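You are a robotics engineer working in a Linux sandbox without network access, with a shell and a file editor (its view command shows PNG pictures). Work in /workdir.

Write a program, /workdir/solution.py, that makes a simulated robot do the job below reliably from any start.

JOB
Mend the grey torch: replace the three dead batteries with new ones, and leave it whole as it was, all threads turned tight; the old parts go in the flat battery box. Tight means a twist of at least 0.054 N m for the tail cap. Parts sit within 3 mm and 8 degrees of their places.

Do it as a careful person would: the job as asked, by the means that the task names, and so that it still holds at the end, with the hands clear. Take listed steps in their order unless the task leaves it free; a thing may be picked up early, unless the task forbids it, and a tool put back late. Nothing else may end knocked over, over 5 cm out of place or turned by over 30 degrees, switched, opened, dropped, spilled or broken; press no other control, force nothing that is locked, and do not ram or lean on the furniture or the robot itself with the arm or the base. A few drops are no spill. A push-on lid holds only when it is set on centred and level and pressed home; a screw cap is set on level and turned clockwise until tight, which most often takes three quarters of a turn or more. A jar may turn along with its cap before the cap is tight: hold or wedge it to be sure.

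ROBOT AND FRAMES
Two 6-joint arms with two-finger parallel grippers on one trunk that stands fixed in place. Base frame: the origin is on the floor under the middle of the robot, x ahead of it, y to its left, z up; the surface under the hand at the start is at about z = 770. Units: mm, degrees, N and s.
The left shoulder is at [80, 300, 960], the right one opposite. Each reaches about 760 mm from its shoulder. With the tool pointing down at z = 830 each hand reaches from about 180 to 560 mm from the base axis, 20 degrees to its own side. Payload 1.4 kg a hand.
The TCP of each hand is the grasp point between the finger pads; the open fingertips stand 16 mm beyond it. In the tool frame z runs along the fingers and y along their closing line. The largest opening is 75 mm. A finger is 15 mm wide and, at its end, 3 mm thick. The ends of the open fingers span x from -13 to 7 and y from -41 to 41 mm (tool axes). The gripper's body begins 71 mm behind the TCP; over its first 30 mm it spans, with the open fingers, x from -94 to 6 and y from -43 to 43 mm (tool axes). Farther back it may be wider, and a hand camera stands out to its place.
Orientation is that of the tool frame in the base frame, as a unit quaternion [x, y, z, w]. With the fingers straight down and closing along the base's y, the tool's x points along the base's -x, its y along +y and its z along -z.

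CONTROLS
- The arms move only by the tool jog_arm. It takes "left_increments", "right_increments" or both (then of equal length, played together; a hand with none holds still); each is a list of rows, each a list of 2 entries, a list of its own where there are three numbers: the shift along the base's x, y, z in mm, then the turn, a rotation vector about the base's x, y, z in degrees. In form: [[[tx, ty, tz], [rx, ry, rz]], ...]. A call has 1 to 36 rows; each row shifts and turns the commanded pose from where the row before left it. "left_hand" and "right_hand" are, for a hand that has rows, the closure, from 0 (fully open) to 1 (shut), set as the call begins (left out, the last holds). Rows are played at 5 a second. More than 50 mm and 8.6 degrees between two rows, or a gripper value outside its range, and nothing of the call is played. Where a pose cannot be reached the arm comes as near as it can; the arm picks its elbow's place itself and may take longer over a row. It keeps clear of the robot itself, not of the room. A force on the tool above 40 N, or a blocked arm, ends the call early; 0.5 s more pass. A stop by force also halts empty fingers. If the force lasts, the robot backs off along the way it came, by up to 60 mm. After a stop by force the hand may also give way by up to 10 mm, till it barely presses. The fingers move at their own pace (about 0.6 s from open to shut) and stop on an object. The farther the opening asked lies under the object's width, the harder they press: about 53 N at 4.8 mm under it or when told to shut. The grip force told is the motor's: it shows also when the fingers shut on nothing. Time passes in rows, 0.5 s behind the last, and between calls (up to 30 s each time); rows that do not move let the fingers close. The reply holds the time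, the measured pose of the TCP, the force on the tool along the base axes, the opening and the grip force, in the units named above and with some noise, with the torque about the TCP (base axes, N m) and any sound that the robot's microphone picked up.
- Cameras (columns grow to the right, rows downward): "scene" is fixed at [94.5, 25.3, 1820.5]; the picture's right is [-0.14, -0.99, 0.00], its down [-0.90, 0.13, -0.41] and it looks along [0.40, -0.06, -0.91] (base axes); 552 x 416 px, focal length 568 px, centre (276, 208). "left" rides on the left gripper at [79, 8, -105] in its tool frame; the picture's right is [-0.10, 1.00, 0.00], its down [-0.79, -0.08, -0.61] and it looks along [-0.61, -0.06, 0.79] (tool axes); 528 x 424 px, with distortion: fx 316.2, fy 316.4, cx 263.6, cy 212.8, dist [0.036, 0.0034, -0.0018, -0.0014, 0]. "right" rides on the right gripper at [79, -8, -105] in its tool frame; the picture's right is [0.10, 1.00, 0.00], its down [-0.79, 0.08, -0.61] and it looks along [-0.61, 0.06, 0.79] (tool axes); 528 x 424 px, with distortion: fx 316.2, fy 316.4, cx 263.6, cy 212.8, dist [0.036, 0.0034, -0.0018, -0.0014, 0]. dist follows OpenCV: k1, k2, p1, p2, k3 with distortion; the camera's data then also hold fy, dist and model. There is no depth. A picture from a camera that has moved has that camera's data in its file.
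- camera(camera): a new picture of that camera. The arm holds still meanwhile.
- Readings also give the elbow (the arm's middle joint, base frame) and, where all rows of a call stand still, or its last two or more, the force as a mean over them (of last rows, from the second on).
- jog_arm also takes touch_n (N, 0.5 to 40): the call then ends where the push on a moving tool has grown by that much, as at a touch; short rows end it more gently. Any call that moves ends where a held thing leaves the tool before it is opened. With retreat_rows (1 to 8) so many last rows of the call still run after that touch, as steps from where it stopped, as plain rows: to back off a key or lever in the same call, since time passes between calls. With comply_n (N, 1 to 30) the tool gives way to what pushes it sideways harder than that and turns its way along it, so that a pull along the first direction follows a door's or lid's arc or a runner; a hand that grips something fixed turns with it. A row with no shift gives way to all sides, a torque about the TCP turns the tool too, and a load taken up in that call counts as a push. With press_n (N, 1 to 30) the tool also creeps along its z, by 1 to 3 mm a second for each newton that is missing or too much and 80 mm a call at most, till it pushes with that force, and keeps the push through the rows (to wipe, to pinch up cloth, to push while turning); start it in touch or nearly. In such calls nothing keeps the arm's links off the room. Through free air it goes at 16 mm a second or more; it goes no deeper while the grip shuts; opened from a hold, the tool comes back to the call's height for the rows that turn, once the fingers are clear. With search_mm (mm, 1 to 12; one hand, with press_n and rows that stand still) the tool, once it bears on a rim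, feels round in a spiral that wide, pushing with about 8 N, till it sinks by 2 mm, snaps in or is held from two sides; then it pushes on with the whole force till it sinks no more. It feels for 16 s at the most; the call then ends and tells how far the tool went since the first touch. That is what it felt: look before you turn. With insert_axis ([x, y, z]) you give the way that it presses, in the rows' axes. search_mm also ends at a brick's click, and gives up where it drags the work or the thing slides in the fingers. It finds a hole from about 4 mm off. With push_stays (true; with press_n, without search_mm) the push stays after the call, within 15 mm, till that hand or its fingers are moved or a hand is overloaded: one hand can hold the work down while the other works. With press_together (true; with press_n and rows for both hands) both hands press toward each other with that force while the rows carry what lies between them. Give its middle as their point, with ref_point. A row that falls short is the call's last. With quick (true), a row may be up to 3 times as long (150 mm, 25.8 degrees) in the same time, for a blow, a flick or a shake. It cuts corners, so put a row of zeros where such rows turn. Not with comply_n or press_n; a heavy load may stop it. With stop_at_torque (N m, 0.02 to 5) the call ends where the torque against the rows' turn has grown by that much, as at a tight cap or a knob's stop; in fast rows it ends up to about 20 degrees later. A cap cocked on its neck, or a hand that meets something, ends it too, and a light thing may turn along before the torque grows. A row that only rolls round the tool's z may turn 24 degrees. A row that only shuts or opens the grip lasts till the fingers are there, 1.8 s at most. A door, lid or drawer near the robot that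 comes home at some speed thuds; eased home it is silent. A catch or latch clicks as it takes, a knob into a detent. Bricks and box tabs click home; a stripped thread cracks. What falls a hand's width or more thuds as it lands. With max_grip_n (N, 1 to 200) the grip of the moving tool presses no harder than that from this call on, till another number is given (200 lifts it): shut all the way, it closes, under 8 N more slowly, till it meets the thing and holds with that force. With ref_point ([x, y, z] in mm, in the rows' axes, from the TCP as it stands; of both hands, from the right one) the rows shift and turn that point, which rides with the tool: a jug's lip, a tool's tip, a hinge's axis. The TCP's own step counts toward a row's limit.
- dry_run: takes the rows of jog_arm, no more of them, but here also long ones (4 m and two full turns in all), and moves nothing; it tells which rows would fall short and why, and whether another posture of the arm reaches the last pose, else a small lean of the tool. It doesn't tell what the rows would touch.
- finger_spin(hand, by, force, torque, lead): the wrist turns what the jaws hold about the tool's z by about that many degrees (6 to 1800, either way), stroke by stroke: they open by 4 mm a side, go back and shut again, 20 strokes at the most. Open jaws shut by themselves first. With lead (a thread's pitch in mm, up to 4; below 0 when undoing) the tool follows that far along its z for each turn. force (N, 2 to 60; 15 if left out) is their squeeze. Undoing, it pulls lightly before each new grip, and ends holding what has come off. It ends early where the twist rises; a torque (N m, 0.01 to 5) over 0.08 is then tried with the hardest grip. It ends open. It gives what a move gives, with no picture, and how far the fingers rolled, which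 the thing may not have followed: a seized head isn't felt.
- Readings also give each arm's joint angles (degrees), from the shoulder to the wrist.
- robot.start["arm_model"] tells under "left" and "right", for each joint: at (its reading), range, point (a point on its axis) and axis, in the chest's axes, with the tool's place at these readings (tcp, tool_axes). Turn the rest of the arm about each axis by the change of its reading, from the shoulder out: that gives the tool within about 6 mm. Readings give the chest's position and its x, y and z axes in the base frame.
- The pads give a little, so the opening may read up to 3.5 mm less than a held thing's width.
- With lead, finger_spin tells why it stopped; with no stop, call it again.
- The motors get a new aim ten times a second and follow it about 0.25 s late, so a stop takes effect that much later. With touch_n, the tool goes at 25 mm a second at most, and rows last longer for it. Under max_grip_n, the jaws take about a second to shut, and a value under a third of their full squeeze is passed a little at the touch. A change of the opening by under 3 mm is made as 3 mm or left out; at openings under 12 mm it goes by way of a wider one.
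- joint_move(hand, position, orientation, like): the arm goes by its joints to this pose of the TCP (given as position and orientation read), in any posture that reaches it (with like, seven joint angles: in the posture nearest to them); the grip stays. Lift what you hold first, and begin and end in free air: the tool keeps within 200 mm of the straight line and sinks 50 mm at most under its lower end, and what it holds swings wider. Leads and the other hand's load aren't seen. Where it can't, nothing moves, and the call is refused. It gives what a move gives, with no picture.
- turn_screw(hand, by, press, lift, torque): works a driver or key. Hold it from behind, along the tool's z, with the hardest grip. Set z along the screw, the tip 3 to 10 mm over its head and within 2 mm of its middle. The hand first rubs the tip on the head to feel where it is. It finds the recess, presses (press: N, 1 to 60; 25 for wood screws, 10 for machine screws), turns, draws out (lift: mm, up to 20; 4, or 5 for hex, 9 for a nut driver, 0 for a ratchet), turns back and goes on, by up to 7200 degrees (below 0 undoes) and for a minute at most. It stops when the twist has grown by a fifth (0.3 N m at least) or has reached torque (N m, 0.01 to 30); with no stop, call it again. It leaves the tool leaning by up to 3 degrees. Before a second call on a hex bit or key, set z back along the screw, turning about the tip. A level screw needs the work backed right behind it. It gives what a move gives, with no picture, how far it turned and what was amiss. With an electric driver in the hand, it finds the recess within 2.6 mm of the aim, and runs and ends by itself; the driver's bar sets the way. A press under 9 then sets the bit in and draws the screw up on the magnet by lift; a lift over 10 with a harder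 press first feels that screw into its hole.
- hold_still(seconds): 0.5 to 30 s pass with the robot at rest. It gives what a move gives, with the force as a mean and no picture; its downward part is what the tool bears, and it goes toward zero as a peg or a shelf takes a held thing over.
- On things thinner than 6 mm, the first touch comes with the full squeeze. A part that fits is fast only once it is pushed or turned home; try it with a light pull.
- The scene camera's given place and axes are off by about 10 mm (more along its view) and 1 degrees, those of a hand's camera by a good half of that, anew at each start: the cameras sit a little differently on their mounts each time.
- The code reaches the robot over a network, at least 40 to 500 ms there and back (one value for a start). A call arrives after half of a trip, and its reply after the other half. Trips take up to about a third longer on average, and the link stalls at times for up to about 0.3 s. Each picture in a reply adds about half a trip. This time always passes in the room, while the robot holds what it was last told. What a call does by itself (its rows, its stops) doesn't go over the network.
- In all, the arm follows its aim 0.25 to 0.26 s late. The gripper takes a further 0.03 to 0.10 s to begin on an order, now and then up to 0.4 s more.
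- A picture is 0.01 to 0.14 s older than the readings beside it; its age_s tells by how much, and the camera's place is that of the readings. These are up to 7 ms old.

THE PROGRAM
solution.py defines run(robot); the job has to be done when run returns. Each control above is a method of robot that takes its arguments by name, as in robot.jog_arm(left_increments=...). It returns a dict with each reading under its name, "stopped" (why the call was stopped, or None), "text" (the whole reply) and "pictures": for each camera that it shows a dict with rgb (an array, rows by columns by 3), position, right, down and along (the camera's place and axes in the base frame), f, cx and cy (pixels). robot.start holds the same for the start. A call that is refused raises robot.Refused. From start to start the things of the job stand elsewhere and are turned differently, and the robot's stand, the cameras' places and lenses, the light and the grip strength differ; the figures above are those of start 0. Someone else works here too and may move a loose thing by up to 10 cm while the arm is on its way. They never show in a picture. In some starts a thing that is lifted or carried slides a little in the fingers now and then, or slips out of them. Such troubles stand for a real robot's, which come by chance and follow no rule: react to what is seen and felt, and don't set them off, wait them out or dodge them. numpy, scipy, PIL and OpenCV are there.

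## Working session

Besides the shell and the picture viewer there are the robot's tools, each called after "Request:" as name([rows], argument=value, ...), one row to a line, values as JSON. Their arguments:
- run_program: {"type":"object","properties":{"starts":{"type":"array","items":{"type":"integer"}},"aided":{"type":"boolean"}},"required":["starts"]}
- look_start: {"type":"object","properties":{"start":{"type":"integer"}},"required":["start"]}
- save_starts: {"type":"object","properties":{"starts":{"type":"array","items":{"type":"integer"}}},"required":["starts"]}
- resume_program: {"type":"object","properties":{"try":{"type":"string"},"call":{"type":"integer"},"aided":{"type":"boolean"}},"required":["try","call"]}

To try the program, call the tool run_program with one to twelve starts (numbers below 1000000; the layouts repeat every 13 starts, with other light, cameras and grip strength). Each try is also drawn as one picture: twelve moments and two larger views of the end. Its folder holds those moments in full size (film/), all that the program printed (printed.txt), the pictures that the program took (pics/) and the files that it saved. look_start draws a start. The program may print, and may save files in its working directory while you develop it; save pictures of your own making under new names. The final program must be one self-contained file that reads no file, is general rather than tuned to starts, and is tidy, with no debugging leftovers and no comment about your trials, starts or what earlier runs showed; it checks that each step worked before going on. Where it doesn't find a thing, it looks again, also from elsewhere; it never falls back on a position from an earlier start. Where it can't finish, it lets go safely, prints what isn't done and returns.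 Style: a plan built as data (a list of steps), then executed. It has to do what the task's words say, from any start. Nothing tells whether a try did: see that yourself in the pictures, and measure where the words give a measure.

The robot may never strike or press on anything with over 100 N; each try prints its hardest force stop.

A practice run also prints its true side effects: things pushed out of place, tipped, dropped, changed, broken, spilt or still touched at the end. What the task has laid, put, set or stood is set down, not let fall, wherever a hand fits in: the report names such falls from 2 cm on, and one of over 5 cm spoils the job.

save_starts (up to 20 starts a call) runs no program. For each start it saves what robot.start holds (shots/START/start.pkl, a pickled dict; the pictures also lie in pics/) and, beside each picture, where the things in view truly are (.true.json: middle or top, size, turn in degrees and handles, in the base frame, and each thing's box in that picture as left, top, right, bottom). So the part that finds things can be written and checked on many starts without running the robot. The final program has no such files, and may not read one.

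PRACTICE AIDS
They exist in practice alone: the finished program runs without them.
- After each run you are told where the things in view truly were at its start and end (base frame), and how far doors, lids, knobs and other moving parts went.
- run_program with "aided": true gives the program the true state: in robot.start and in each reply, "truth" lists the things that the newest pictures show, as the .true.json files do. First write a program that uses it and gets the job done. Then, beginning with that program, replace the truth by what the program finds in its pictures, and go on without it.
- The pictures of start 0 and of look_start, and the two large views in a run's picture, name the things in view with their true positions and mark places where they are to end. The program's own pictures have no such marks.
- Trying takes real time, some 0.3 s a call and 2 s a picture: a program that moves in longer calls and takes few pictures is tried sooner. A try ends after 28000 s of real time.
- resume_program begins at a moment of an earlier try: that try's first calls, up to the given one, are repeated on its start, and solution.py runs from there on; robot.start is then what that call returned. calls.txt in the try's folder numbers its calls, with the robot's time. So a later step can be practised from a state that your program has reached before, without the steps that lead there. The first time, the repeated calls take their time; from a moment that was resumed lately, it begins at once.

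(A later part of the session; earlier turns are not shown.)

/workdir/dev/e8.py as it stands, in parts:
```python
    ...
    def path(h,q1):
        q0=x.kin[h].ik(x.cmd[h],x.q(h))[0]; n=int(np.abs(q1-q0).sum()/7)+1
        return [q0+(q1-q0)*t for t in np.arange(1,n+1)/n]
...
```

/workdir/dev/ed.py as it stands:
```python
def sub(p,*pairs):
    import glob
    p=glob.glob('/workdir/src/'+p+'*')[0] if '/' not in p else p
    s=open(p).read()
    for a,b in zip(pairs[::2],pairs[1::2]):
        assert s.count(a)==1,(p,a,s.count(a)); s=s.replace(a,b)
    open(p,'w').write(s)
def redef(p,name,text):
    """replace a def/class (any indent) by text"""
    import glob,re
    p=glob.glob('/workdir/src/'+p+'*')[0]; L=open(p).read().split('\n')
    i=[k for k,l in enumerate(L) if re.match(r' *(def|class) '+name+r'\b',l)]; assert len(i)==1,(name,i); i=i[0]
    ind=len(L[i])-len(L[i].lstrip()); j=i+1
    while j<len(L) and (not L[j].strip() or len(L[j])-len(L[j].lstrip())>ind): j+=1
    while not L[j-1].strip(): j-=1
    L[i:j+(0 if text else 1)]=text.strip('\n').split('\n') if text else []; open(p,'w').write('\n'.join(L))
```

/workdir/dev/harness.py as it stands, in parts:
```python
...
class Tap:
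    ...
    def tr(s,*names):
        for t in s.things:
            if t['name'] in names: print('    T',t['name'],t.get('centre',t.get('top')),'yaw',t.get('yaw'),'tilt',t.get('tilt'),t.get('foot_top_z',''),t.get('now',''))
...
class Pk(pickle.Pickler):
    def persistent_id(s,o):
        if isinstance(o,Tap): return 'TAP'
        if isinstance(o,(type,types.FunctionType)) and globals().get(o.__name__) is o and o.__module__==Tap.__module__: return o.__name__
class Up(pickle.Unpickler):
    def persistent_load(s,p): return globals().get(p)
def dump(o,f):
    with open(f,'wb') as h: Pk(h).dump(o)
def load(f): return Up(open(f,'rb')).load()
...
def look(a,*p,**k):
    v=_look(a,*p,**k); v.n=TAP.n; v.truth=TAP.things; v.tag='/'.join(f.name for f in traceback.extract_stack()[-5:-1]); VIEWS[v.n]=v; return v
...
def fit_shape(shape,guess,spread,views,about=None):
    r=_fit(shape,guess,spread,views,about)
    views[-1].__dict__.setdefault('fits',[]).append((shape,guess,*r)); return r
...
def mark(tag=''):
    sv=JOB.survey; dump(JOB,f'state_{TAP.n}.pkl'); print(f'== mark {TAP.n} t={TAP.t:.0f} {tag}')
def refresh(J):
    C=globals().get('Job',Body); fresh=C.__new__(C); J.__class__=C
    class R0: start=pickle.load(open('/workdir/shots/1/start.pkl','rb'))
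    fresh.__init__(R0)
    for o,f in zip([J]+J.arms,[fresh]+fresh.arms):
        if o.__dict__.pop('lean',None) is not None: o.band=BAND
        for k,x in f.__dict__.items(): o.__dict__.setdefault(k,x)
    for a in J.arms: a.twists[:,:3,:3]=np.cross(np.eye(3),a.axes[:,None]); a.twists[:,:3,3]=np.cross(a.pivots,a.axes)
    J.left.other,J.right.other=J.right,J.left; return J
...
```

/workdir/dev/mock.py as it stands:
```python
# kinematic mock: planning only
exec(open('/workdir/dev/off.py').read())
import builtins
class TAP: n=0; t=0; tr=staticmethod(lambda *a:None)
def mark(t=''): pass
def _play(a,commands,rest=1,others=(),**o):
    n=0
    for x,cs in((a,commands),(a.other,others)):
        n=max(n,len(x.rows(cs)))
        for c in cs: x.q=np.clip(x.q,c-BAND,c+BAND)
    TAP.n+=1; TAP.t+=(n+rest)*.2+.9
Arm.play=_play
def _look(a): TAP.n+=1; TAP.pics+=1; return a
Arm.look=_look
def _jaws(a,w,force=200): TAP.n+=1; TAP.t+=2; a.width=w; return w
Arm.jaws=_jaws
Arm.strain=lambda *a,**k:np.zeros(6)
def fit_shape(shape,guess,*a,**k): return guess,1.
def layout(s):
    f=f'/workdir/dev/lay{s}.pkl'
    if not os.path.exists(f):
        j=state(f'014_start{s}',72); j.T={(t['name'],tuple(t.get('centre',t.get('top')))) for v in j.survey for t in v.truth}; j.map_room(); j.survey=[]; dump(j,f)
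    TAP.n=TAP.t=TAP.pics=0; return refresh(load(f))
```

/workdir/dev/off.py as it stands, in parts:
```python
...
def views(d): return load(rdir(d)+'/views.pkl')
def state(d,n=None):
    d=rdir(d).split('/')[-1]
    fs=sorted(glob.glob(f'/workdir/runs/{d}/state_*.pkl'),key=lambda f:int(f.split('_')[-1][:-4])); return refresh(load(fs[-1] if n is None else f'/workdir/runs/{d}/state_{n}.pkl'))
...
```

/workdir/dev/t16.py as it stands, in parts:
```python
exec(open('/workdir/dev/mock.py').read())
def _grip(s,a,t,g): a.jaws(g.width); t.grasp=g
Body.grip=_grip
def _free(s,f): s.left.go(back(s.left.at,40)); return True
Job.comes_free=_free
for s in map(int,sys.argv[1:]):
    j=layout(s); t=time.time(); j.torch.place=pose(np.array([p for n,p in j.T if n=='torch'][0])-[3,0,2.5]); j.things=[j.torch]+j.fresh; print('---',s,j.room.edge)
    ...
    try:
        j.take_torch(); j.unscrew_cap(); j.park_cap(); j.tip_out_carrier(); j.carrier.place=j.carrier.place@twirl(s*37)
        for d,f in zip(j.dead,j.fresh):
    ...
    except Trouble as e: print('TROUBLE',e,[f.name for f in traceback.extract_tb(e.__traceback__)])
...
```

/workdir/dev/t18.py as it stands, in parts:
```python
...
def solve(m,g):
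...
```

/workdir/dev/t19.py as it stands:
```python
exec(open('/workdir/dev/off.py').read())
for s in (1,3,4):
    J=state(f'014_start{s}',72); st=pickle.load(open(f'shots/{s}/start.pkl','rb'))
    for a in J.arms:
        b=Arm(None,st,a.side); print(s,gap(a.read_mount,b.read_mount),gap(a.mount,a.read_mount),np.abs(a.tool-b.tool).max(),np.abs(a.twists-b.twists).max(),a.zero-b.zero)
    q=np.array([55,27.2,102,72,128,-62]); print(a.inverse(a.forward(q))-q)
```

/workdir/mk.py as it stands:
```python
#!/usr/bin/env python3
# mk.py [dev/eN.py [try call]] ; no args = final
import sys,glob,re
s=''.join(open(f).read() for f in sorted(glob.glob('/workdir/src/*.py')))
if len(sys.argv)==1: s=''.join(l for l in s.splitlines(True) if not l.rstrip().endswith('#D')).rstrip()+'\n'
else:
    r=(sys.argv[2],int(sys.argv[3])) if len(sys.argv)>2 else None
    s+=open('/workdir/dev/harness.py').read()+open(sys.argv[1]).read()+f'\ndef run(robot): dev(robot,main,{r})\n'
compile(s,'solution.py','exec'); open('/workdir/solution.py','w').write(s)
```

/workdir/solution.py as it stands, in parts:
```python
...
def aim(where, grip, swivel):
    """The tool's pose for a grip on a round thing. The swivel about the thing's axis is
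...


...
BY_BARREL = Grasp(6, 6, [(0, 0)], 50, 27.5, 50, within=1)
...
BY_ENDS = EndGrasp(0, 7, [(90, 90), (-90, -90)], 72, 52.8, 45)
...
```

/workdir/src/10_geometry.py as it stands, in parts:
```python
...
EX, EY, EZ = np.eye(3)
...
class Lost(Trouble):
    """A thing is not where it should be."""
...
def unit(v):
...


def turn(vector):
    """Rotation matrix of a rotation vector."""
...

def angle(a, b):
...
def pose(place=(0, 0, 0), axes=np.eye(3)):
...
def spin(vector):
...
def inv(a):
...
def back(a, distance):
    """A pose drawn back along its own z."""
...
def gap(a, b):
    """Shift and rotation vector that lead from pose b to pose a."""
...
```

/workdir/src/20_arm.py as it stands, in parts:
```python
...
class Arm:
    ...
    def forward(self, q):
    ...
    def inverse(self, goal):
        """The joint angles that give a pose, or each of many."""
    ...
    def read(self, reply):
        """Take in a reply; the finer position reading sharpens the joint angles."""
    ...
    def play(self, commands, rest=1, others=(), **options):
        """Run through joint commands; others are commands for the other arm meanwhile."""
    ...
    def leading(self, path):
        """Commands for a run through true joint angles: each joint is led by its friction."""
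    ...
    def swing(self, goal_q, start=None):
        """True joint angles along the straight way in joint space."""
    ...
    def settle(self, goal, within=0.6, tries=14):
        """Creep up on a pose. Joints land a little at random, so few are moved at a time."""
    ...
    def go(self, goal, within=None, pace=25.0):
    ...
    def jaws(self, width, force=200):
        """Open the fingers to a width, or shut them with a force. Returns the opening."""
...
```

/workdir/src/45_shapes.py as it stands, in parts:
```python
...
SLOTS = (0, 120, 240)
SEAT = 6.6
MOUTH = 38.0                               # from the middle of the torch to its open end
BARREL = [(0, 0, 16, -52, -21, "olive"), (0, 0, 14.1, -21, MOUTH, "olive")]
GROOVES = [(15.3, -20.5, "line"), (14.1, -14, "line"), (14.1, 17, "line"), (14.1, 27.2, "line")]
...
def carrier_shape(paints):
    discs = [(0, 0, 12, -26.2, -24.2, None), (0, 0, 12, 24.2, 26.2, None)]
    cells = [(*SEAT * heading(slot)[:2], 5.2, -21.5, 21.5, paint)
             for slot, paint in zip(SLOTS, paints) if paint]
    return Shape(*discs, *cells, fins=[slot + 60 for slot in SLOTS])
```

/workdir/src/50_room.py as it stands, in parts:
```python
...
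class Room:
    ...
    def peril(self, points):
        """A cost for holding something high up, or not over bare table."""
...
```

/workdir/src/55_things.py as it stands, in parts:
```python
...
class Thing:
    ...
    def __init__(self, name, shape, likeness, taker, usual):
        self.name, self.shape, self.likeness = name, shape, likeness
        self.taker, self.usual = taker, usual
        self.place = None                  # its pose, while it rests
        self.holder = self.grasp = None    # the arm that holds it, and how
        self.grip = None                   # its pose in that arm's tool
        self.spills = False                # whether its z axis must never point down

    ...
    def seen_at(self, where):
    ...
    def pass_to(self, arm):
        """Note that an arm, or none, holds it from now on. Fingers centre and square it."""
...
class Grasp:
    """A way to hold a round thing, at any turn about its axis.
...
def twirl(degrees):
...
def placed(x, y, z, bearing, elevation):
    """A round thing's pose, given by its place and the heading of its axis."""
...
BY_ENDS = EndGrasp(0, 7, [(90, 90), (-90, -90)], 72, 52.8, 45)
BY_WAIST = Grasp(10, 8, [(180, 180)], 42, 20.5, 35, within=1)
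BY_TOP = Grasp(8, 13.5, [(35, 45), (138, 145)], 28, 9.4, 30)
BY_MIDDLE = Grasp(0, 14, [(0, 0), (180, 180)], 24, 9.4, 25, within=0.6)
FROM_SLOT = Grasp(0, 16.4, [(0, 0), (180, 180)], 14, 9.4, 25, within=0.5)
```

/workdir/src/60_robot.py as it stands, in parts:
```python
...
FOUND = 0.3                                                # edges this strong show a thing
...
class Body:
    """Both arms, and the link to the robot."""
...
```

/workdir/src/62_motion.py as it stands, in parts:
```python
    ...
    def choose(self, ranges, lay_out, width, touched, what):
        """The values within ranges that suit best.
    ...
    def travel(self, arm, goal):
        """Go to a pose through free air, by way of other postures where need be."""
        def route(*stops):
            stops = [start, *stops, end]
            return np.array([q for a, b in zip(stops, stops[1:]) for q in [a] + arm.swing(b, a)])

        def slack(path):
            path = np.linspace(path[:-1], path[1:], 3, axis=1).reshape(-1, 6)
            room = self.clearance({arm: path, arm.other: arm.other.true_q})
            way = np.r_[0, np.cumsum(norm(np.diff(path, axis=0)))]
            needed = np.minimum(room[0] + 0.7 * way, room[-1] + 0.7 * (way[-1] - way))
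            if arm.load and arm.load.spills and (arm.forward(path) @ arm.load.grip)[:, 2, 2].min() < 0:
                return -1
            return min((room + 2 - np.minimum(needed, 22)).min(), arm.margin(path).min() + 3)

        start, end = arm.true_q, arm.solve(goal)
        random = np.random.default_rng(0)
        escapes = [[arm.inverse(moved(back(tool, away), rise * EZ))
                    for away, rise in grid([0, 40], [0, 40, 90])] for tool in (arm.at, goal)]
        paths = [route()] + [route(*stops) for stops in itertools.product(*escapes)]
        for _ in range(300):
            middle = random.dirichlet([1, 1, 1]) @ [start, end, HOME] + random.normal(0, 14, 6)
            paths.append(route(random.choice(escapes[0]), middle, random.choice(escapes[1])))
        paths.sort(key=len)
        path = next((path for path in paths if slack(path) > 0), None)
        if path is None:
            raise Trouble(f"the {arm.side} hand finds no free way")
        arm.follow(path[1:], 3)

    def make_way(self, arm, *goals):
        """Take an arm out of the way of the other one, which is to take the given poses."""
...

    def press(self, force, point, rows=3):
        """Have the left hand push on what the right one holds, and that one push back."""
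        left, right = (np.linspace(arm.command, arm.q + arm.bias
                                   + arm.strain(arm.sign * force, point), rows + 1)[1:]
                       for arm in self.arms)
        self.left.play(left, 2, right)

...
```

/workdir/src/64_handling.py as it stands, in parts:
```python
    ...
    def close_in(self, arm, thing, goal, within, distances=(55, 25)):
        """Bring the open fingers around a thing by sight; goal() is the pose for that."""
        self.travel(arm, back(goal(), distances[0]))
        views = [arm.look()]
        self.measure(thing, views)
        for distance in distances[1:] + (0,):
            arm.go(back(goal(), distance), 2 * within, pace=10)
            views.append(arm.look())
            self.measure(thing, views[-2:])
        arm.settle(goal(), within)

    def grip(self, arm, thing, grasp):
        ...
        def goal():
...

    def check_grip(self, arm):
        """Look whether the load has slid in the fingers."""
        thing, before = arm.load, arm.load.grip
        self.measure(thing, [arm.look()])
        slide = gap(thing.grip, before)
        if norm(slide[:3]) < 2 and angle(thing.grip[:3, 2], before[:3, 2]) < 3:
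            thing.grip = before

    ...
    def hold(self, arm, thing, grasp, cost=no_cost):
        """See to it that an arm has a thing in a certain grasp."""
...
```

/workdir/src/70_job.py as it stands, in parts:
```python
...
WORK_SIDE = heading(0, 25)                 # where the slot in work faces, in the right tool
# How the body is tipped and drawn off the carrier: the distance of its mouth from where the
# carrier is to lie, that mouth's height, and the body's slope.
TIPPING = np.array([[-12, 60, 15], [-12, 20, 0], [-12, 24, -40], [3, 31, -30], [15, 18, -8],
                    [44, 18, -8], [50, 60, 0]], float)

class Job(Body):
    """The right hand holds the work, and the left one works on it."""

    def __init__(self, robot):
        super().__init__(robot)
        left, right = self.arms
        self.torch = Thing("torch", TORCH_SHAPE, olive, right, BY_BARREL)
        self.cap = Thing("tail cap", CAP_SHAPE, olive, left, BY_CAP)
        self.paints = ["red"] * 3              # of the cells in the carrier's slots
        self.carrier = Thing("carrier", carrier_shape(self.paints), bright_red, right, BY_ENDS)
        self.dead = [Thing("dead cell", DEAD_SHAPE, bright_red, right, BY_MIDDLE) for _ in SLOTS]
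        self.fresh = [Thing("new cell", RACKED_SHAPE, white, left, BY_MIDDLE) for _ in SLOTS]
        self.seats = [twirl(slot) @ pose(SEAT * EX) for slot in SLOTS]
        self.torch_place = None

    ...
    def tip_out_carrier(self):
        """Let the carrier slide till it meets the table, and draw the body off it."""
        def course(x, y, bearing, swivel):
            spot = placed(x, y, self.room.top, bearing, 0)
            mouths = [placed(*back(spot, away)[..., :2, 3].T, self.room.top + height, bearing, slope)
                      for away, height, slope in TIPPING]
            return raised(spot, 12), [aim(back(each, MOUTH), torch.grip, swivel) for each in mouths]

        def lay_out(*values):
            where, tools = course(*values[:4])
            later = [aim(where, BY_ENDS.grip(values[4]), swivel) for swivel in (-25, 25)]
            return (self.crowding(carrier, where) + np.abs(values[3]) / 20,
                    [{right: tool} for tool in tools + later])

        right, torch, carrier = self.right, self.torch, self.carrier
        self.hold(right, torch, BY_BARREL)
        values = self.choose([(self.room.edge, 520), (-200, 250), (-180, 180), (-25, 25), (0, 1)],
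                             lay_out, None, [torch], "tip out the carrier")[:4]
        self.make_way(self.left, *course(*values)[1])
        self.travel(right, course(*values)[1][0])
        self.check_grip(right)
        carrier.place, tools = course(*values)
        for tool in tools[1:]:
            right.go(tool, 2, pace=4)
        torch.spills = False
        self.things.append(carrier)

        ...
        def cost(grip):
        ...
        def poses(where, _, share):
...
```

```bash
cd /workdir; python - <<'E'
import sys; sys.path.insert(0,'/workdir/dev'); from ed import *
redef('64','meet','''
    def meet(self, thing, poses, what, cost=no_cost, slope=(-70, 70), tilts=(0,)):
        """Take a held thing to where the other hand can work on it, also after some tilts.

        poses(where, swivel, share) lists the poses that this hand has to take if the thing is
        at where. swivel and share are free to choose; the best ones are returned."""
        def holding(x, y, z, bearing, elevation, swivel, tilt=0):
            return aim(placed(x, y, z, bearing, elevation + tilt), thing.grip, swivel)

        def lay_out(*values):
            tools = [holding(*values[:6], tilt) for tilt in tilts]
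            moments = [{arm: tool, arm.other: other} for tool in tools
                       for other in poses(tool @ thing.grip, *values[6:])]
            (tool, other), where = moments[0].values(), tools[0] @ thing.grip
            return (self.room.peril(where[:, :3, 3]) + cost(inv(other) @ where),
                    moments + [{arm: tool, arm.other: back(other, 55)}, {arm: back(tool, 45)}])

        arm = thing.holder
        values = self.choose(
            [(max(self.room.edge, 220), 440), (-120, 140), (850, 1000), (-180, 180), slope,
             (-100, 100), (-180, 180), (0, 1)], lay_out, 45, [each.load for each in self.arms], what)
        tool = holding(*values[:6])
        self.make_way(arm.other, tool)
        self.travel(arm, tool)
        arm.settle(tool, 2)
        return values[6:]
''')
sub('62','''    def press(self''','''    def tilt_together(self, about, degrees):
        """Turn both hands as one, so that the z axis of the pose about rises."""
        middle = pose(about[:3, 3])
        steps = np.linspace(0, degrees, 20)[1:, None] * unit(np.cross(about[:3, 2], EZ))
        left, right = (arm.leading(arm.solve(middle @ spin(steps) @ inv(middle) @ arm.at))
                       for arm in self.arms)
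        self.left.play(left, 4, right)

    def press(self''')
s=open('/workdir/src/70_job.py').read(); i=s.index('# How the body is tipped'); j=s.index('\n\nclass Job')
s=s[:i]+'''TIPPING = -48                              # degrees by which the torch is tilted to empty it
# By how much the carrier stands out of the torch when it can be gripped, and when it is clear.
HALF_OUT, CLEAR = 31, 58
'''+s[j:]; open('/workdir/src/70_job.py','w').write(s)
sub('70','''class Job(Body):''','''def standing_out(torch, distance):
    """The pose of a carrier that stands out of the torch's mouth."""
    return back(torch, CARRIER_END - MOUTH - distance)


class Job(Body):''','bright_red, right, BY_ENDS)','bright_red, left, BY_WAIST)','bright_red, right, BY_MIDDLE)','bright_red, right, ASLANT)')
sub('45','SEAT = 6.6\n','SEAT = 6.6\nCARRIER_END = 26.2\n','(0, 0, 12, -26.2, -24.2, None), (0, 0, 12, 24.2, 26.2, None)','(0, 0, 12, -CARRIER_END, -24.2, None), (0, 0, 12, 24.2, CARRIER_END, None)')
sub('55','Grasp(10, 8, [(180, 180)]','Grasp(7, 9, [(180, 180)]','FROM_SLOT =','ASLANT = Grasp(0, 13.5, [(15, 30)], 24, 9.4, 30)\nFROM_SLOT =')
redef('70','tip_out_carrier','''
    def take_out_carrier(self):
        """Let the carrier slide half out, against the left hand's shut fingers, and take it."""
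        def waist(where, swivel, out):
            return aim(standing_out(where, out), BY_WAIST.grip(0), swivel)

        left, torch, carrier = self.left, self.torch, self.carrier
        self.hold(self.right, torch, BY_BARREL)
        swivel, _ = self.meet(
            torch, lambda where, swivel, _: [waist(where, swivel, out) for out in (CLEAR, HALF_OUT)],
            "take out the carrier", slope=(5, 12), tilts=(0, TIPPING))
        left.jaws(BY_WAIST.opening)
        self.close_in(left, torch, lambda: waist(torch.at, swivel, CLEAR), 1)
        left.jaws(6)
        self.right.look()  #D
        self.tilt_together(torch.at, TIPPING)
        self.right.look()  #D
        self.tilt_together(torch.at, -TIPPING)
        left.jaws(BY_WAIST.opening)
        self.measure(torch, [left.look()])
        left.go(waist(torch.at, swivel, HALF_OUT), 1, pace=6)
        left.look()  #D
        self.grip(left, carrier, BY_WAIST)
        carrier.place = left.at @ BY_WAIST.grip(0)
        carrier.pass_to(left)
        self.things.append(carrier)
        left.go(waist(torch.at, swivel, CLEAR + 15), pace=4)
        torch.spills = False
        self.check_grip(left)
''')
redef('64','measure','''
    def fit_held(self, thing, guess, views):
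        lengthwise = np.abs(thing.grip[:3, 2])
        shifts = [2, 0.3, 1.5] if views[-1].side == thing.holder.side else [3, 3, 3]
        turns = [0.7, 3, 0.7] * (1 - lengthwise) + 12 * lengthwise * bool(thing.shape.fins)
        return fit_shape(thing.shape, guess, np.r_[shifts, turns], views, back(thing.holder.at, -8))

    def measure(self, thing, views):
        """Correct a thing's pose from pictures in which it should be about where expected."""
        if thing.holder is not None and thing.holder.side == views[-1].side:
            thing.pass_to(thing.holder)
        fit = self.fit_resting if thing.holder is None else self.fit_held
        where, strength = max((fit(thing, thing.at @ twirl(phase), views) for phase in thing.phases),
                              key=lambda each: each[1])
        print("  measure", TAP.n, thing.name, gap(where, thing.at), round(float(strength), 2))  #D
        if strength < FOUND:
            raise Lost(thing)
        thing.seen_at(where)
        thing.phases = [0]
''')
sub('55','''        self.spills = False ''','''        self.phases = [0]                  # turns about its axis that it may have made unseen
        self.spills = False ''')
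sub('70','''        carrier.place = left.at @ BY_WAIST.grip(0)
''','''        carrier.place, carrier.phases = left.at @ BY_WAIST.grip(0), range(0, 120, 20)
''')
redef('64','check_grip','''
    def check_grip(self, arm):
        """Look how the load lies in the fingers."""
        self.measure(arm.load, [arm.look()])
''')
E
sed -i 's/j.tip_out_carrier(); j.carrier.place=j.carrier.place@twirl(s\*37)/j.take_out_carrier(); j.carrier.grip=j.carrier.grip@twirl(s*60+30)/' dev/t16.py; python dev/t16.py 3 0 | grep -v measure | sed 's/np.float64//g;s/array//g'
```

```text
--- 3 228.0
  choose pick up the torch [164.61   0.91] 0.1
  choose hand over the torch [401.94 126.21 850.   133.41  38.18  32.93 -19.41   0.1 ] 1.54
  choose turn the cap [421.75 122.53 852.8  139.49  38.69 -26.45   9.88   0.63] 2.41
  choose set down the tail cap [337.49 420.    32.97 -56.3    0.19] -1.8
  choose take out the carrier [ 355.06   68.91  911.98 -153.84   10.27  -65.2    12.36    1.  ] 2.45
  choose set down the torch [ 374.87   33.01 -180.     -0.      0.61] 0.25
  choose make way [312.55 207.01 850.94  25.05] 2.18
  choose hand over the carrier [421.47  53.79 916.35  39.01  31.93 -64.44  62.12   0.03] 2.29
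  askew [120.1 119.9   0.1]
  choose pull a cell [400.91  41.09 867.39  33.73  14.34  65.34  64.55   0.82] 1.12
  choose set down the dead cell [342.44 114.59 -36.89   0.15   0.02] 1.02
  choose make way [480.   -31.25 862.73 -12.69] 2.39
  choose pick up the new cell [43.55  0.5 ] 1.71
  choose set down the new cell [330.86 196.7  107.25  -0.05   0.19] 3.44
  choose pick up the new cell [0.01 0.43] 0.5
  askew [120.1 119.9]
  choose hand over the carrier [400.5   43.2  884.74  27.03  18.51  69.09 -57.92   0.81] 1.68
  choose hand over the carrier [323.03  90.55 877.9   16.96 -26.07 -70.11  46.74   0.77] 1.68
  askew [122.25   2.25]
  choose pull a cell [ 383.54   67.25  850.   -151.61   -4.69  -59.59  176.61    0.11] 1.51
  choose set down the dead cell [ 394.1   160.23 -180.      0.09    1.  ] 0.41
  choose make way [343.88  32.25 854.78   8.53] 1.2
  choose pick up the new cell [64.92  0.5 ] 1.68
  choose set down the new cell [324.5  212.13 106.6    0.01   0.27] 3.51
  choose pick up the new cell [-0.01  0.47] 0.49
  askew [122.25]
  choose hand over the carrier [354.65 140.   850.    21.36  28.9   39.4  -75.56   0.3 ] 1.85
  choose hand over the carrier [ 382.83    5.16  853.1  -163.62   -0.35   71.88  -37.4     0.42] 2.2
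  askew [5.44]
  choose pull a cell [396.64  38.5  871.74  29.4   18.6   65.81  29.19   0.82] 2.1
  choose set down the dead cell [ 426.05  105.24 -142.73    0.01    0.32] 1.42
  choose make way [480.   -29.32 863.27 -12.89] 2.41
  choose pick up the new cell [-66.11   0.5 ] 1.66
  choose set down the new cell [324.5  316.83 -92.51  -0.07   0.18] 3.63
  choose pick up the new cell [-0.    0.77] 0.23
25.5 577.6000000000001 293 84
--- 0 324.0
  choose pick up the torch [-106.46    0.47] 0.87
  choose hand over the torch [425.01 -88.43 850.   133.95  39.4   63.4  -24.12   0.8 ] 1.46
  choose turn the cap [420.7  -31.45 850.   119.27  30.67  -5.55  38.63   0.1 ] 2.57
  choose set down the tail cap [434.16 420.    93.95 -53.01   0.32] -1.77
  choose take out the carrier [440.    66.19 904.22  83.48   5.77 -85.76 -11.33   0.93] 2.55
  choose set down the torch [ 435.26 -154.63  180.      0.01    0.82] 0.54
  choose hand over the carrier [419.43   8.51 850.   -31.22  53.09 -61.49   8.8    0.69] 3.2
  askew [103.99 136.01  16.01]
  choose pull a cell [ 427.07  -64.24  850.   -180.     -0.19  -51.95  125.25    0.3 ] 1.69
  choose set down the dead cell [419.05  53.09 180.    -0.04   0.44] 0.51
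  choose pick up the new cell [42.5  0.5] 1.63
  choose make way [ 469.79 -137.    850.     -7.75] 1.27
  choose set down the new cell [ 432.62  -46.06 -151.51   -0.01    0.86] 3.04
  choose make way [ 480.   -166.18  853.94    0.5 ] 1.11
  choose pick up the new cell [1.56 0.92] 0.3
  askew [103.99 136.01]
  choose hand over the carrier [424.07 110.91 850.    -5.58  20.23  54.62 -72.09   0.43] 2.19
  choose hand over the carrier [440.   -98.86 885.44   4.86  -3.06 -60.84  61.71   0.03] 1.98
  askew [  0.64 120.64]
  choose pull a cell [423.75 -68.52 850.21   5.12  -5.88  69.17 180.     0.59] 0.94
  choose set down the dead cell [ 433.68  -13.03 -147.67    0.06    0.41] 1.12
  choose make way [ 468.53 -155.16  874.99  -11.3 ] 1.59
  choose pick up the new cell [-99.13   0.5 ] 1.6
  choose set down the new cell [ 444.22  251.45 -130.04   -0.01    0.2 ] 3.13
  choose pick up the new cell [0.01 0.43] 0.54
  askew [120.64]
  choose hand over the carrier [417.54  41.25 859.77  33.04  42.47  67.98 -56.99   0.41] 1.51
  choose hand over the carrier [ 420.85    0.7   862.69 -154.52   -6.86   71.82  -44.84    0.37] 2.55
  askew [2.33]
  choose pull a cell [418.3    1.14 850.29  48.77  52.94  64.45 -44.5    1.  ] 1.82
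  choose set down the dead cell [423.73 131.36 -79.88   0.18   0.97] 1.72
  choose make way [438.3  -51.07 850.    -3.94] 1.1
  choose pick up the new cell [-88.13   0.5 ] 1.6
  choose set down the new cell [ 438.51  259.1  -127.68   -0.02    0.49] 3.14
  choose pick up the new cell [0.01 0.43] 0.54
27.9 598.9999999999999 295 84
```

```bash
cd /workdir; cat > dev/e16.py <<'E'
def main(j):
    P=lambda f,*a:(f,a)
    for f,a in (P(j.take_stock),P(j.take_torch),P(j.unscrew_cap),P(j.park_cap),P(j.take_out_carrier),P(j.pull_cell,j.dead[0]),P(j.fetch_cell,j.fresh[0])):
        f(*a); j.survey=[]; TAP.tr('torch','tail cap','battery carrier'); mark(f.__name__)
E
python - <<'E'
import sys; sys.path.insert(0,'/workdir/dev'); from ed import *
sub('/workdir/dev/harness.py',"    for a in J.arms: a.twists","""    for k,x in J.__dict__.items():
        for t in (x if isinstance(x,list) else [x]):
            if isinstance(t,Thing):
                if hasattr(t,'taker'): t.taker=getattr(J,t.taker.side)
                for kk,xx in fresh.cap.__dict__.items(): t.__dict__.setdefault(kk,xx)
    for a in J.arms: a.twists""",
"""        if isinstance(o,Tap): return 'TAP'
""","""        if isinstance(o,Tap): return 'TAP'
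        if isinstance(o,(Grasp,Shape)):
            for k,x in list(globals().items()):
                if x is o and k.isupper(): return k
""")
E
./mk.py dev/e16.py 014_start3 72
```

```text
(no output)
```

Request:
resume_program(try="014_start3", call=72, aided=true)

```text
start 3: the program ran to its end; ended at 423 s after 133 calls; force stops 0; side effects: torch is still touched; picture: runs/028_start3/film.png
truly, at the start (base frame, mm): torch middle [316.0, 228.0, 822.0], turned -39.0 degrees; new white battery middle [387.0, 355.0, 798.0], turned 149.0 degrees; new white battery middle [386.0, 310.0, 798.0], turned 149.0 degrees; new white battery middle [386.0, 265.0, 798.0], turned 149.0 degrees; tail cap middle [316.0, 228.0, 867.0], turned -39.0 degrees; flat battery box top [556.0, -125.0, 773.0], turned -77.0 degrees; lower case middle [415.0, -305.0, 796.0], turned -90.0 degrees; battery stand middle [404.0, 310.0, 781.0], turned -91.0 degrees; grey torch button middle [316.0, 228.0, 875.0], slid to -0.0 (shut 0.0, open 2.0); assembly board middle [355.0, -305.0, 779.0], turned -90.0 degrees; upper case middle [305.0, -305.0, 792.0], turned -90.0 degrees; grey torch zoom head middle [316.0, 228.0, 786.0], slid to 0.0 (shut 0.0, open 14.0); dynamo middle [415.0, -170.0, 791.0], turned -90.0 degrees; lamp board middle [415.0, -440.0, 794.0], turned -90.0 degrees; test battery box middle [542.0, -280.0, 791.0], turned -95.0 degrees; untested alkaline battery middle [542.0, -306.0, 779.0], turned 17.0 degrees
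truly, at the end (base frame, mm): battery carrier middle [434.0, 71.0, 850.0], turned 39.0 degrees; torch middle [440.0, 60.0, 844.0], turned 39.0 degrees; new white battery middle [387.0, 355.0, 798.0], turned 149.0 degrees; tail cap middle [338.0, 419.0, 779.0], turned -171.0 degrees; grey torch zoom head middle [455.0, 33.0, 824.0], slid to 0.1 (shut 0.0, open 14.0); grey torch button middle [338.0, 419.0, 787.0], slid to -0.0 (shut 0.0, open 2.0); storage cell middle [405.0, -53.0, 789.0], turned -90.0 degrees; battery stand middle [404.0, 310.0, 781.0], turned -91.0 degrees; storage cell middle [325.0, -53.0, 789.0], turned -90.0 degrees; small gear middle [415.0, -105.0, 788.0], turned -90.0 degrees; torch leaflet middle [589.0, 196.0, 903.0], turned -92.0 degrees; drive gear middle [310.0, -105.0, 792.0], turned -90.0 degrees; flat battery box middle [556.0, -125.0, 791.0], turned -77.0 degrees; dynamo middle [415.0, -170.0, 791.0], turned -90.0 degrees; middle gear middle [310.0, -170.0, 786.0], turned -90.0 degrees; battery tester middle [680.0, -180.0, 787.0], turned -90.0 degrees
truly, parts that move: grey torch button slides from 0 (shut) to 2 (open) mm: -0 at the start, -0 to -0 on the way, -0 at the end; grey torch zoom head slides from 0 (shut) to 14 (open) mm: 0 at the start, 0 to 0.1 on the way, 0.1 at the end
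ravel(arm, tool)
    ~~~~~~~~~~~^^^^^^^^^^^
  File "solution.py", line 1223, in travel
    raise Trouble(f"the {arm.side} hand finds no free way")
<run_path>.Trouble: the right hand finds no free way
```

```bash
cd /workdir; ./lg | cut -c1-260 | tail -n +9
```

```text
stand [400. 308. 789.5] 0.6420206465088765
 spot torch [0.72, 0.33, 0.31, 0.29, 0.29, 0.28, 0.28] [(([312., 227., 819.]), 0.48), (([465., 7., 821.]), 0.1), (([ 570., -130., 820.]), 0.09), (([301., 261., 782.]), 0.12), (([297., 269., 786.]), 0.11), (([ 316., -284., 784.]), 0.21), (([ 319., -285., 786.])
 cells [(([418., 263., 796.]), 0.03), (([381., 264., 796.]), 0.49), (([420., 307., 796.]), 0.03), (([381., 309., 797.]), 0.6), (([419., 353., 796.]), -0.0), (([381., 355., 796.]), 0.55)]
 T torch [316.0, 228.0, 822.0] yaw -39.0 tilt 0 [782.0, 862.0] 
 T tail cap [316.0, 228.0, 867.0] yaw -39.0 tilt 0 [858.0, 876.0] 
== mark 84 t=192 take_stock
 choose pick up the torch [87.78 0.9 ] 0.21
 measure 87 torch [0.6 0.76 2.49 0.18 0.07 0. ] 0.57
 measure 89 torch [0.13 0.26 0.01 0.02 0.11 0. ] 0.61
 measure 92 torch [ 0.2 0.24 0.26 -0.19 -0.02 -0. ] 0.69
 grip 95 torch 28.2
 choose hand over the torch [422.73 118.09 850. 118.84 40.44 53.76 -8.3 0.02] 1.33
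 measure 106 torch [ 2.51 -1.95 2.26 0.3 0.54 -0.41] 0.71
 measure 112 torch [-0.78 -0.55 1.03 0.05 0.17 -0.15] 0.69
 measure 115 torch [-1.61 2.59 -0.25 0.64 0.18 0.16] 0.69
 grip 119 torch 28.0
 T torch [427.0, 117.0, 853.0] yaw 39.0 tilt 51 [814.0, 892.0] 
 T tail cap [410.0, 148.0, 881.0] yaw 39.0 tilt 51 [861.0, 901.0] 
== mark 122 t=255 take_torch
 choose turn the cap [418.12 77.48 854.17 123.87 40.67 -13.38 22.67 0.88] 2.07
 measure 133 torch [ 1.4 2.79 0.92 -2.35 -1.14 -0.41] 0.61
 measure 137 torch [ 0.59 -3.2 -2.69 0.48 0.14 0.18] 0.62
 measure 140 torch [ 0.04 0.29 -0.22 -0.2 0.04 -0.17] 0.75
 grip 142 tail cap 28.0
 pull 144 5 3.0 28.0
 measure 148 torch [-1.45 1.2 0.71 -1.38 0.04 -0.92] 0.74
 grip 152 tail cap 28.2
 pull 154 5 2.3 28.2
 measure 158 torch [-0.23 0.53 0.4 -0.98 -0.22 -0.4 ] 0.68
 grip 166 tail cap 28.0
 pull 168 5 3.2 28.0
 measure 172 torch [ 0.07 -3.04 -0.88 0.53 -0.83 1.13] 0.7
 grip 177 tail cap 27.8
 pull 179 5 2.2 27.8
 measure 183 torch [ 0.15 -0.98 -0.01 0.35 0.05 0.17] 0.75
 grip 186 tail cap 27.8
 pull 188 5 22.1 27.8
 T torch [439.0, 60.0, 844.0] yaw 39.0 tilt 58 [807.0, 881.0] 
 T tail cap [378.0, 138.0, 916.0] yaw 128.0 tilt 55 [898.0, 934.0] 
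== mark 191 t=400 unscrew_cap
 choose set down the tail cap [333.69 420. 180. -73.39 0.02] -1.74
 measure 193 tail cap [ 0.48 -1.39 -0.05 -1.88 -0.75 -0.02] 0.6
 measure 205 tail cap [ 0.47 -2.34 0.36 0.06 0.04 -0. ] 0.74
 T torch [440.0, 60.0, 844.0] yaw 39.0 tilt 58 [807.0, 880.0] 
 T tail cap [338.0, 419.0, 779.0] yaw -171.0 tilt 0 [770.0, 788.0] 
== mark 205 t=422 park_cap
 choose take out the carrier [336.51 136.69 947.58 21.04 7.6 87.85 -41.75 0.19] 2.8
Traceback (most recent call last):
 File "solution.py", line 1761, in dev
 try: main(JOB)
 ~~~~^^^^^
 File "solution.py", line 1768, in main
 f(*a); j.survey=[]; TAP.tr('torch','tail cap','battery carrier'); mark(f.__name__)
 ~^^^^
 File "solution.py", line 1613, in take_out_carrier
 swivel, _ = self.meet(
 ~~~~~~~~~^
 File "solution.py", line 1475, in meet
 self.travel(arm, tool)
 ~~~~~~~~~~~^^^^^^^^^^^
 File "solution.py", line 1223, in travel
 raise Trouble(f"the {arm.side} hand finds no free way")
<run_path>.Trouble: the right hand finds no free way

== mark 205 t=422 end
```

```bash
cd /workdir; for d in runs/01[24]* runs/02[3-8]*; do echo $d $(stat -c %y $d/calls.txt | cut -c12-19) $(stat -c %y $d/solution.py | cut -c12-19) $(stat -c %w $d | cut -c12-19) $(wc -l < $d/calls.txt); done; stat -c %y dev/harness.py dev/t19.py dev/e16.py; tail -3 runs/028_start3/calls.txt | cut -c1-200; ls -la --time-style=full-iso runs/028_start3 runs/028_start3/pics | head -30
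```

```text
runs/012_start1 00:00:00 09:29:16 09:29:16 128
runs/012_start11 00:00:00 09:29:16 09:29:16 128
runs/012_start3 00:00:00 09:29:16 09:29:16 131
runs/014_start0 00:00:00 10:31:54 10:31:54 130
runs/014_start1 00:00:00 10:31:51 10:31:51 131
runs/014_start10 00:00:00 10:31:58 10:31:58 128
runs/014_start11 00:00:00 10:31:24 10:31:24 129
runs/014_start2 00:00:00 10:30:52 10:30:52 128
runs/014_start3 00:00:00 10:31:26 10:31:26 124
runs/014_start4 00:00:00 10:30:52 10:30:52 130
runs/014_start5 00:00:00 10:31:51 10:31:51 129
runs/014_start6 00:00:00 10:31:22 10:31:22 130
runs/014_start7 00:00:00 10:31:18 10:31:18 132
runs/014_start8 00:00:00 10:30:52 10:30:52 108
runs/014_start9 00:00:00 10:30:52 10:30:52 134
runs/023_start1 00:00:00 12:37:57 12:37:57 305
runs/024_start1 00:00:00 13:00:11 13:00:11 442
runs/025_start3 00:00:00 13:30:03 13:30:03 72
runs/026_start3 00:00:00 13:36:10 13:36:10 84
runs/027_start3 00:00:00 13:48:34 13:48:34 198
runs/028_start3 00:00:00 14:13:40 14:13:40 205
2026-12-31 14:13:32.279418326 +0000
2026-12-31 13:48:16.673627021 +0000
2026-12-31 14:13:32.237690945 +0000
203 419.6 s jog_arm
204 422.3 s jog_arm
205 422.6 s camera
runs/028_start3:
total 17004
drwxr-xr-x  4 agent agent     4096 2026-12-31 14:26:23.377723471 +0000 .
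drwxr-xr-x 45 agent agent     4096 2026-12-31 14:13:40.113691278 +0000 ..
-rw-r--r--  1 agent agent     3890 1970-01-01 00:00:00.000000000 +0000 calls.txt
drwxr-xr-x  2 agent agent     4096 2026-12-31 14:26:23.361723470 +0000 film
-rw-r--r--  1 agent agent  1420737 1970-01-01 00:00:00.000000000 +0000 film.png
-rw-r--r--  1 agent agent   256975 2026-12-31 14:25:38.873721594 +0000 log.pkl
-rw-r--r--  1 agent agent     4184 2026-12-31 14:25:38.849721593 +0000 log.txt
drwxr-xr-x  2 agent agent     4096 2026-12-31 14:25:35.109196903 +0000 pics
-rw-r--r--  1 agent agent      201 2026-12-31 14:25:38.845721593 +0000 printed.txt
-rw-r--r--  1 agent agent    84998 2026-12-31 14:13:40.118555943 +0000 solution.py
-rw-r--r--  1 agent agent   205832 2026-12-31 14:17:24.263378693 +0000 state_122.pkl
-rw-r--r--  1 agent agent   206164 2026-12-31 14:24:30.296655146 +0000 state_191.pkl
-rw-r--r--  1 agent agent   206159 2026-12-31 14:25:38.849721593 +0000 state_205.pkl
-rw-r--r--  1 agent agent   205428 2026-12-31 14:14:10.333692552 +0000 state_84.pkl
-rw-r--r--  1 agent agent 14777320 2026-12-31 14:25:38.865721593 +0000 views.pkl

runs/028_start3/pics:
total 6800
drwxr-xr-x 2 agent agent   4096 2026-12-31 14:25:35.109196903 +0000 .
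drwxr-xr-x 4 agent agent   4096 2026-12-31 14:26:23.377723471 +0000 ..
-rw-r--r-- 1 agent agent    274 1970-01-01 00:00:00.000000000 +0000 097_right.json
-rw-r--r-- 1 agent agent 289452 1970-01-01 00:00:00.000000000 +0000 097_right.png
-rw-r--r-- 1 agent agent    274 1970-01-01 00:00:00.000000000 +0000 099_right.json
-rw-r--r-- 1 agent agent 287340 1970-01-01 00:00:00.000000000 +0000 099_right.png
-rw-r--r-- 1 agent agent    278 1970-01-01 00:00:00.000000000 +0000 101_right.json
-rw-r--r-- 1 agent agent 274294 1970-01-01 00:00:00.000000000 +0000 101_right.png
-rw-r--r-- 1 agent agent    276 1970-01-01 00:00:00.000000000 +0000 104_left.json
-rw-r--r-- 1 agent agent 342636 1970-01-01 00:00:00.000000000 +0000 104_left.png
```

```bash
cd /workdir; for d in runs/01[0-9]_start1 runs/02[0-8]*; do echo $d $(stat -c %y $d/solution.py | cut -c12-19) $(stat -c %y $d/log.pkl 2>/dev/null| cut -c12-19) $(stat -c %y $d | cut -c12-19) $(grep -o "dev(robot,main,.*" $d/solution.py | tail -1) "|" $(tail -1 $d/calls.txt); done; sed -n '265p;305p' runs/024_start1/calls.txt; sed -n '84,205p' runs/028_start3/calls.txt | awk '{printf "%s:%.1f%s ", $1, $2-p, substr($4,1,1); p=$2}'
```

```text
runs/010_start1 09:11:00 09:17:08 09:17:35 | 167 231.1 s camera
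runs/011_start1 09:19:27 09:26:04 09:26:22 | 192 259.6 s camera
runs/012_start1 09:29:16 09:33:16 09:34:41 | 128 384.3 s jog_arm
runs/013_start1 09:41:48 09:42:03 09:42:09 | 14 13.5 s camera
runs/014_start1 10:31:51 10:38:56 10:39:06 dev(robot,main,None) | 131 238.4 s jog_arm
runs/015_start1 10:49:20 10:54:49 10:55:00 dev(robot,main,('014_start1', 72)) | 232 415.0 s jog_arm
runs/016_start1 11:14:31 11:21:02 11:21:18 dev(robot,main,('014_start1', 72)) | 475 660.9 s jog_arm
runs/017_start1 11:34:42 11:46:22 11:46:49 dev(robot,main,('014_start1', 72)) | 193 260.9 s jog_arm
runs/018_start1 11:48:54 11:50:01 11:50:10 dev(robot,main,('014_start1', 72)) | 242 317.1 s camera
runs/019_start1 11:52:36 11:53:01 11:53:10 dev(robot,main,('014_start1', 72)) | 207 282.5 s camera
runs/020_start1 11:53:29 11:54:30 11:54:40 dev(robot,main,('014_start1', 72)) | 264 342.9 s dry_run
runs/021_start1 12:11:52 12:13:35 12:14:13 dev(robot,main,('014_start1', 72)) | 265 342.9 s camera
runs/022_start1 12:22:46 12:28:09 12:28:53 dev(robot,main,('021_start1', 265)) | 331 443.1 s camera
runs/023_start1 12:37:57 12:39:23 12:39:58 dev(robot,main,('021_start1', 265)) | 305 380.4 s camera
runs/024_start1 13:00:11 13:07:06 13:07:41 dev(robot,main,('023_start1', 305)) | 442 546.6 s jog_arm
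runs/025_start3 13:30:03 13:32:00 13:32:07 dev(robot,main,('014_start3', 72)) | 72 164.6 s jog_arm
runs/026_start3 13:36:10 13:36:40 13:36:47 dev(robot,main,('014_start3', 72)) | 84 191.4 s camera
runs/027_start3 13:48:34 13:59:03 13:59:45 dev(robot,main,('014_start3', 72)) | 198 412.0 s camera
runs/028_start3 14:13:40 14:25:38 14:26:23 dev(robot,main,('014_start3', 72)) | 205 422.6 s camera
265 342.9 s camera
305 380.4 s camera
84:191.9c 85:4.9j 86:3.7j 87:0.3c 88:2.1j 89:0.3c 90:2.2j 91:1.2j 92:0.3c 93:1.7j 94:1.2j 95:2.1j 96:2.6j 97:5.9j 98:1.3j 99:1.1j 100:1.3j 101:1.2j 102:1.2j 103:1.2j 104:1.4j 105:3.1j 106:0.5c 107:2.0j 108:1.2j 109:1.4j 110:1.3j 111:1.2j 112:0.3c 113:2.1j 114:1.3j 115:0.3c 116:1.5j 117:1.2j 118:1.3j 119:1.8j 120:1.4j 121:1.4j 122:2.3j 123:6.0j 124:3.1j 125:1.4j 126:1.2j 127:1.3j 128:1.2j 129:1.2j 130:1.2j 131:1.2j 132:5.1j 133:0.3c 134:2.3j 135:1.2j 136:1.2j 137:0.3c 138:2.2j 139:1.2j 140:0.3c 141:1.7j 142:2.0j 143:6.1j 144:1.8j 145:1.4j 146:1.4j 147:6.0j 148:0.3c 149:1.5j 150:1.2j 151:1.2j 152:2.0j 153:5.8j 154:1.9j 155:1.4j 156:1.4j 157:6.2j 158:0.3c 159:1.4j 160:1.2j 161:1.3j 162:1.2j 163:1.3j 164:1.2j 165:1.2j 166:2.0j 167:5.9j 168:1.9j 169:1.4j 170:1.4j 171:6.0j 172:0.3c 173:1.5j 174:1.2j 175:1.2j 176:1.3j 177:2.0j 178:5.8j 179:1.8j 180:1.4j 181:1.4j 182:6.0j 183:0.3c 184:1.5j 185:1.2j 186:2.1j 187:5.8j 188:1.8j 189:1.4j 190:2.1j 191:2.0j 192:5.5j 193:0.3c 194:2.2j 195:1.2j 196:1.2j 197:1.2j 198:1.2j 199:1.2j 200:1.3j 201:1.2j 202:2.0j 203:1.4j 204:2.7j 205:0.3c 
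```

```bash
cd /workdir; python - <<'E'
import sys; sys.path.insert(0,'/workdir/dev'); from ed import *
sub('62','''            if arm.load and arm.load.spills and (arm.forward(path) @ arm.load.grip)[:, 2, 2].min() < 0:
                return -1
''','','''            return np.array([q for a, b in zip(stops, stops[1:]) for q in [a] + arm.swing(b, a)])
''','''            return np.array([q for a, b in zip(stops, stops[1:]) for q in [a] + arm.swing(b, a)])

        def mouth_up(path):
            tools = arm.forward(path)
            axes = (tools @ arm.load.grip)[:, :3, 2]
            lifts = np.maximum(angle(axes, EZ) - 86, 0)[:, None] * unit(np.cross(axes, EZ))
            return arm.inverse(pose(tools[:, :3, 3], turn(lifts) @ tools[:, :3, :3]))
''','''        paths.sort(key=len)
''','''        paths.sort(key=len)
        if arm.load is not None and arm.load.spills:
            paths = map(mouth_up, paths)
''')
sub('64',"arm.go(back(goal(), distance), 2 * within, pace=10)","arm.go(back(goal(), distance), 3, pace=10)")
E
cat > dev/t23.py <<'E'
exec(open('/workdir/dev/mock.py').read())
def _grip(s,a,t,g): a.jaws(g.width); t.grasp=g
Body.grip=_grip; TAP.pics=0
j=state('028',205); j.take_out_carrier()
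E
python dev/t23.py 2>&1 | tail -12
```

```text
  choose take out the carrier [336.51 136.69 947.58  21.04   7.6   87.85 -41.75   0.19] 2.8
  measure 4 torch [ 0.  0.  0. -0.  0. -0.] 1.0
  measure 6 torch [ 0.  0.  0. -0.  0.  0.] 1.0
  measure 8 torch [ 0.  0.  0. -0.  0.  0.] 1.0
  measure 18 torch [ 0.  0.  0. -0.  0. -0.] 1.0
  measure 26 carrier [ 0.  0.  0. -0.  0.  0.] 1.0
```

```bash
cd /workdir; cat > dev/e17.py <<'E'
def main(j):
    P=lambda f,*a:(f,a)
    for f,a in (P(j.take_out_carrier),P(j.put_down,j.right),P(j.present_slot,'red'),P(j.pull_cell,j.dead[0]),P(j.fetch_cell,j.fresh[0])):
        f(*a); TAP.tr('torch','tail cap','battery carrier'); mark(f.__name__)
E
./mk.py dev/e17.py 028_start3 205
```

```text
(no output)
```

Request:
resume_program(try="028_start3", call=205, aided=true)

```text
start 3: the program ran to its end; ended at 653 s after 136 calls; force stops 0; side effects: torch carrier is still touched; picture: runs/029_start3/film.png
truly, at the start (base frame, mm): torch middle [316.0, 228.0, 822.0], turned -39.0 degrees; new white battery middle [387.0, 355.0, 798.0], turned 149.0 degrees; new white battery middle [386.0, 310.0, 798.0], turned 149.0 degrees; new white battery middle [386.0, 265.0, 798.0], turned 149.0 degrees; tail cap middle [316.0, 228.0, 867.0], turned -39.0 degrees; flat battery box top [556.0, -125.0, 773.0], turned -77.0 degrees; lower case middle [415.0, -305.0, 796.0], turned -90.0 degrees; battery stand middle [404.0, 310.0, 781.0], turned -91.0 degrees; grey torch button middle [316.0, 228.0, 875.0], slid to -0.0 (shut 0.0, open 2.0); assembly board middle [355.0, -305.0, 779.0], turned -90.0 degrees; upper case middle [305.0, -305.0, 792.0], turned -90.0 degrees; grey torch zoom head middle [316.0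, 228.0, 786.0], slid to 0.0 (shut 0.0, open 14.0); dynamo middle [415.0, -170.0, 791.0], turned -90.0 degrees; lamp board middle [415.0, -440.0, 794.0], turned -90.0 degrees; test battery box middle [542.0, -280.0, 791.0], turned -95.0 degrees; untested alkaline battery middle [542.0, -306.0, 779.0], turned 17.0 degrees
truly, at the end (base frame, mm): battery carrier middle [425.0, 118.0, 855.0], turned 120.0 degrees; torch middle [347.0, 28.0, 786.0], turned 91.0 degrees; new white battery middle [387.0, 355.0, 798.0], turned 149.0 degrees; new white battery middle [386.0, 310.0, 798.0], turned 149.0 degrees; new white battery middle [386.0, 265.0, 798.0], turned 149.0 degrees; tail cap middle [338.0, 419.0, 779.0], turned -171.0 degrees; dead battery middle [423.0, 124.0, 859.0], turned 21.0 degrees; dead battery middle [425.0, 118.0, 848.0], turned -160.0 degrees; dead battery middle [428.0, 113.0, 858.0], turned 20.0 degrees; grey torch carrier third contact spring middle [407.0, 104.0, 851.0], slid to 1.2 (shut 0.0, open 3.0); grey torch carrier first contact spring middle [402.0, 116.0, 852.0], slid to 1.3 (shut 0.0, open 3.0); grey torch zoom head middle [384.0, 28.0, 786.0], slid to 0.1 (shut 0.0, open 14.0); torch leaflet middle [589.0, 196.0, 903.0], turned -92.0 degrees; battery stand middle [404.0, 310.0, 781.0], turned -91.0 degrees; small gear middle [415.0, -105.0, 788.0], turned -90.0 degrees; drive gear middle [310.0, -105.0, 792.0], turned -90.0 degrees
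truly, parts that move: grey torch button slides from 0 (shut) to 2 (open) mm: -0 at the start, -0 to -0 on the way, -0 at the end; grey torch zoom head slides from 0 (shut) to 14 (open) mm: 0 at the start, 0 to 0.1 on the way, 0.1 at the end; grey torch carrier third contact spring slides from 0 (shut) to 3 (open) mm: 1.2 at the start, 1.2 to 1.4 on the way, 1.2 at the end; grey torch carrier second contact spring slides from 0 (shut) to 3 (open) mm: 1.2 at the start, 1.2 to 1.2 on the way, 1.2 at the end; grey torch carrier first contact spring slides from 0 (shut) to 3 (open) mm: 1.5 at the start, 1.2 to 1.5 on the way, 1.3 at the end
ay
    raise Trouble(reply["stopped"] or f"the {self.side} hand fell short")
<run_path>.Trouble: stopped in row 4 (left hand): the held thing left the tool; the commanded pose is now the measured one
```

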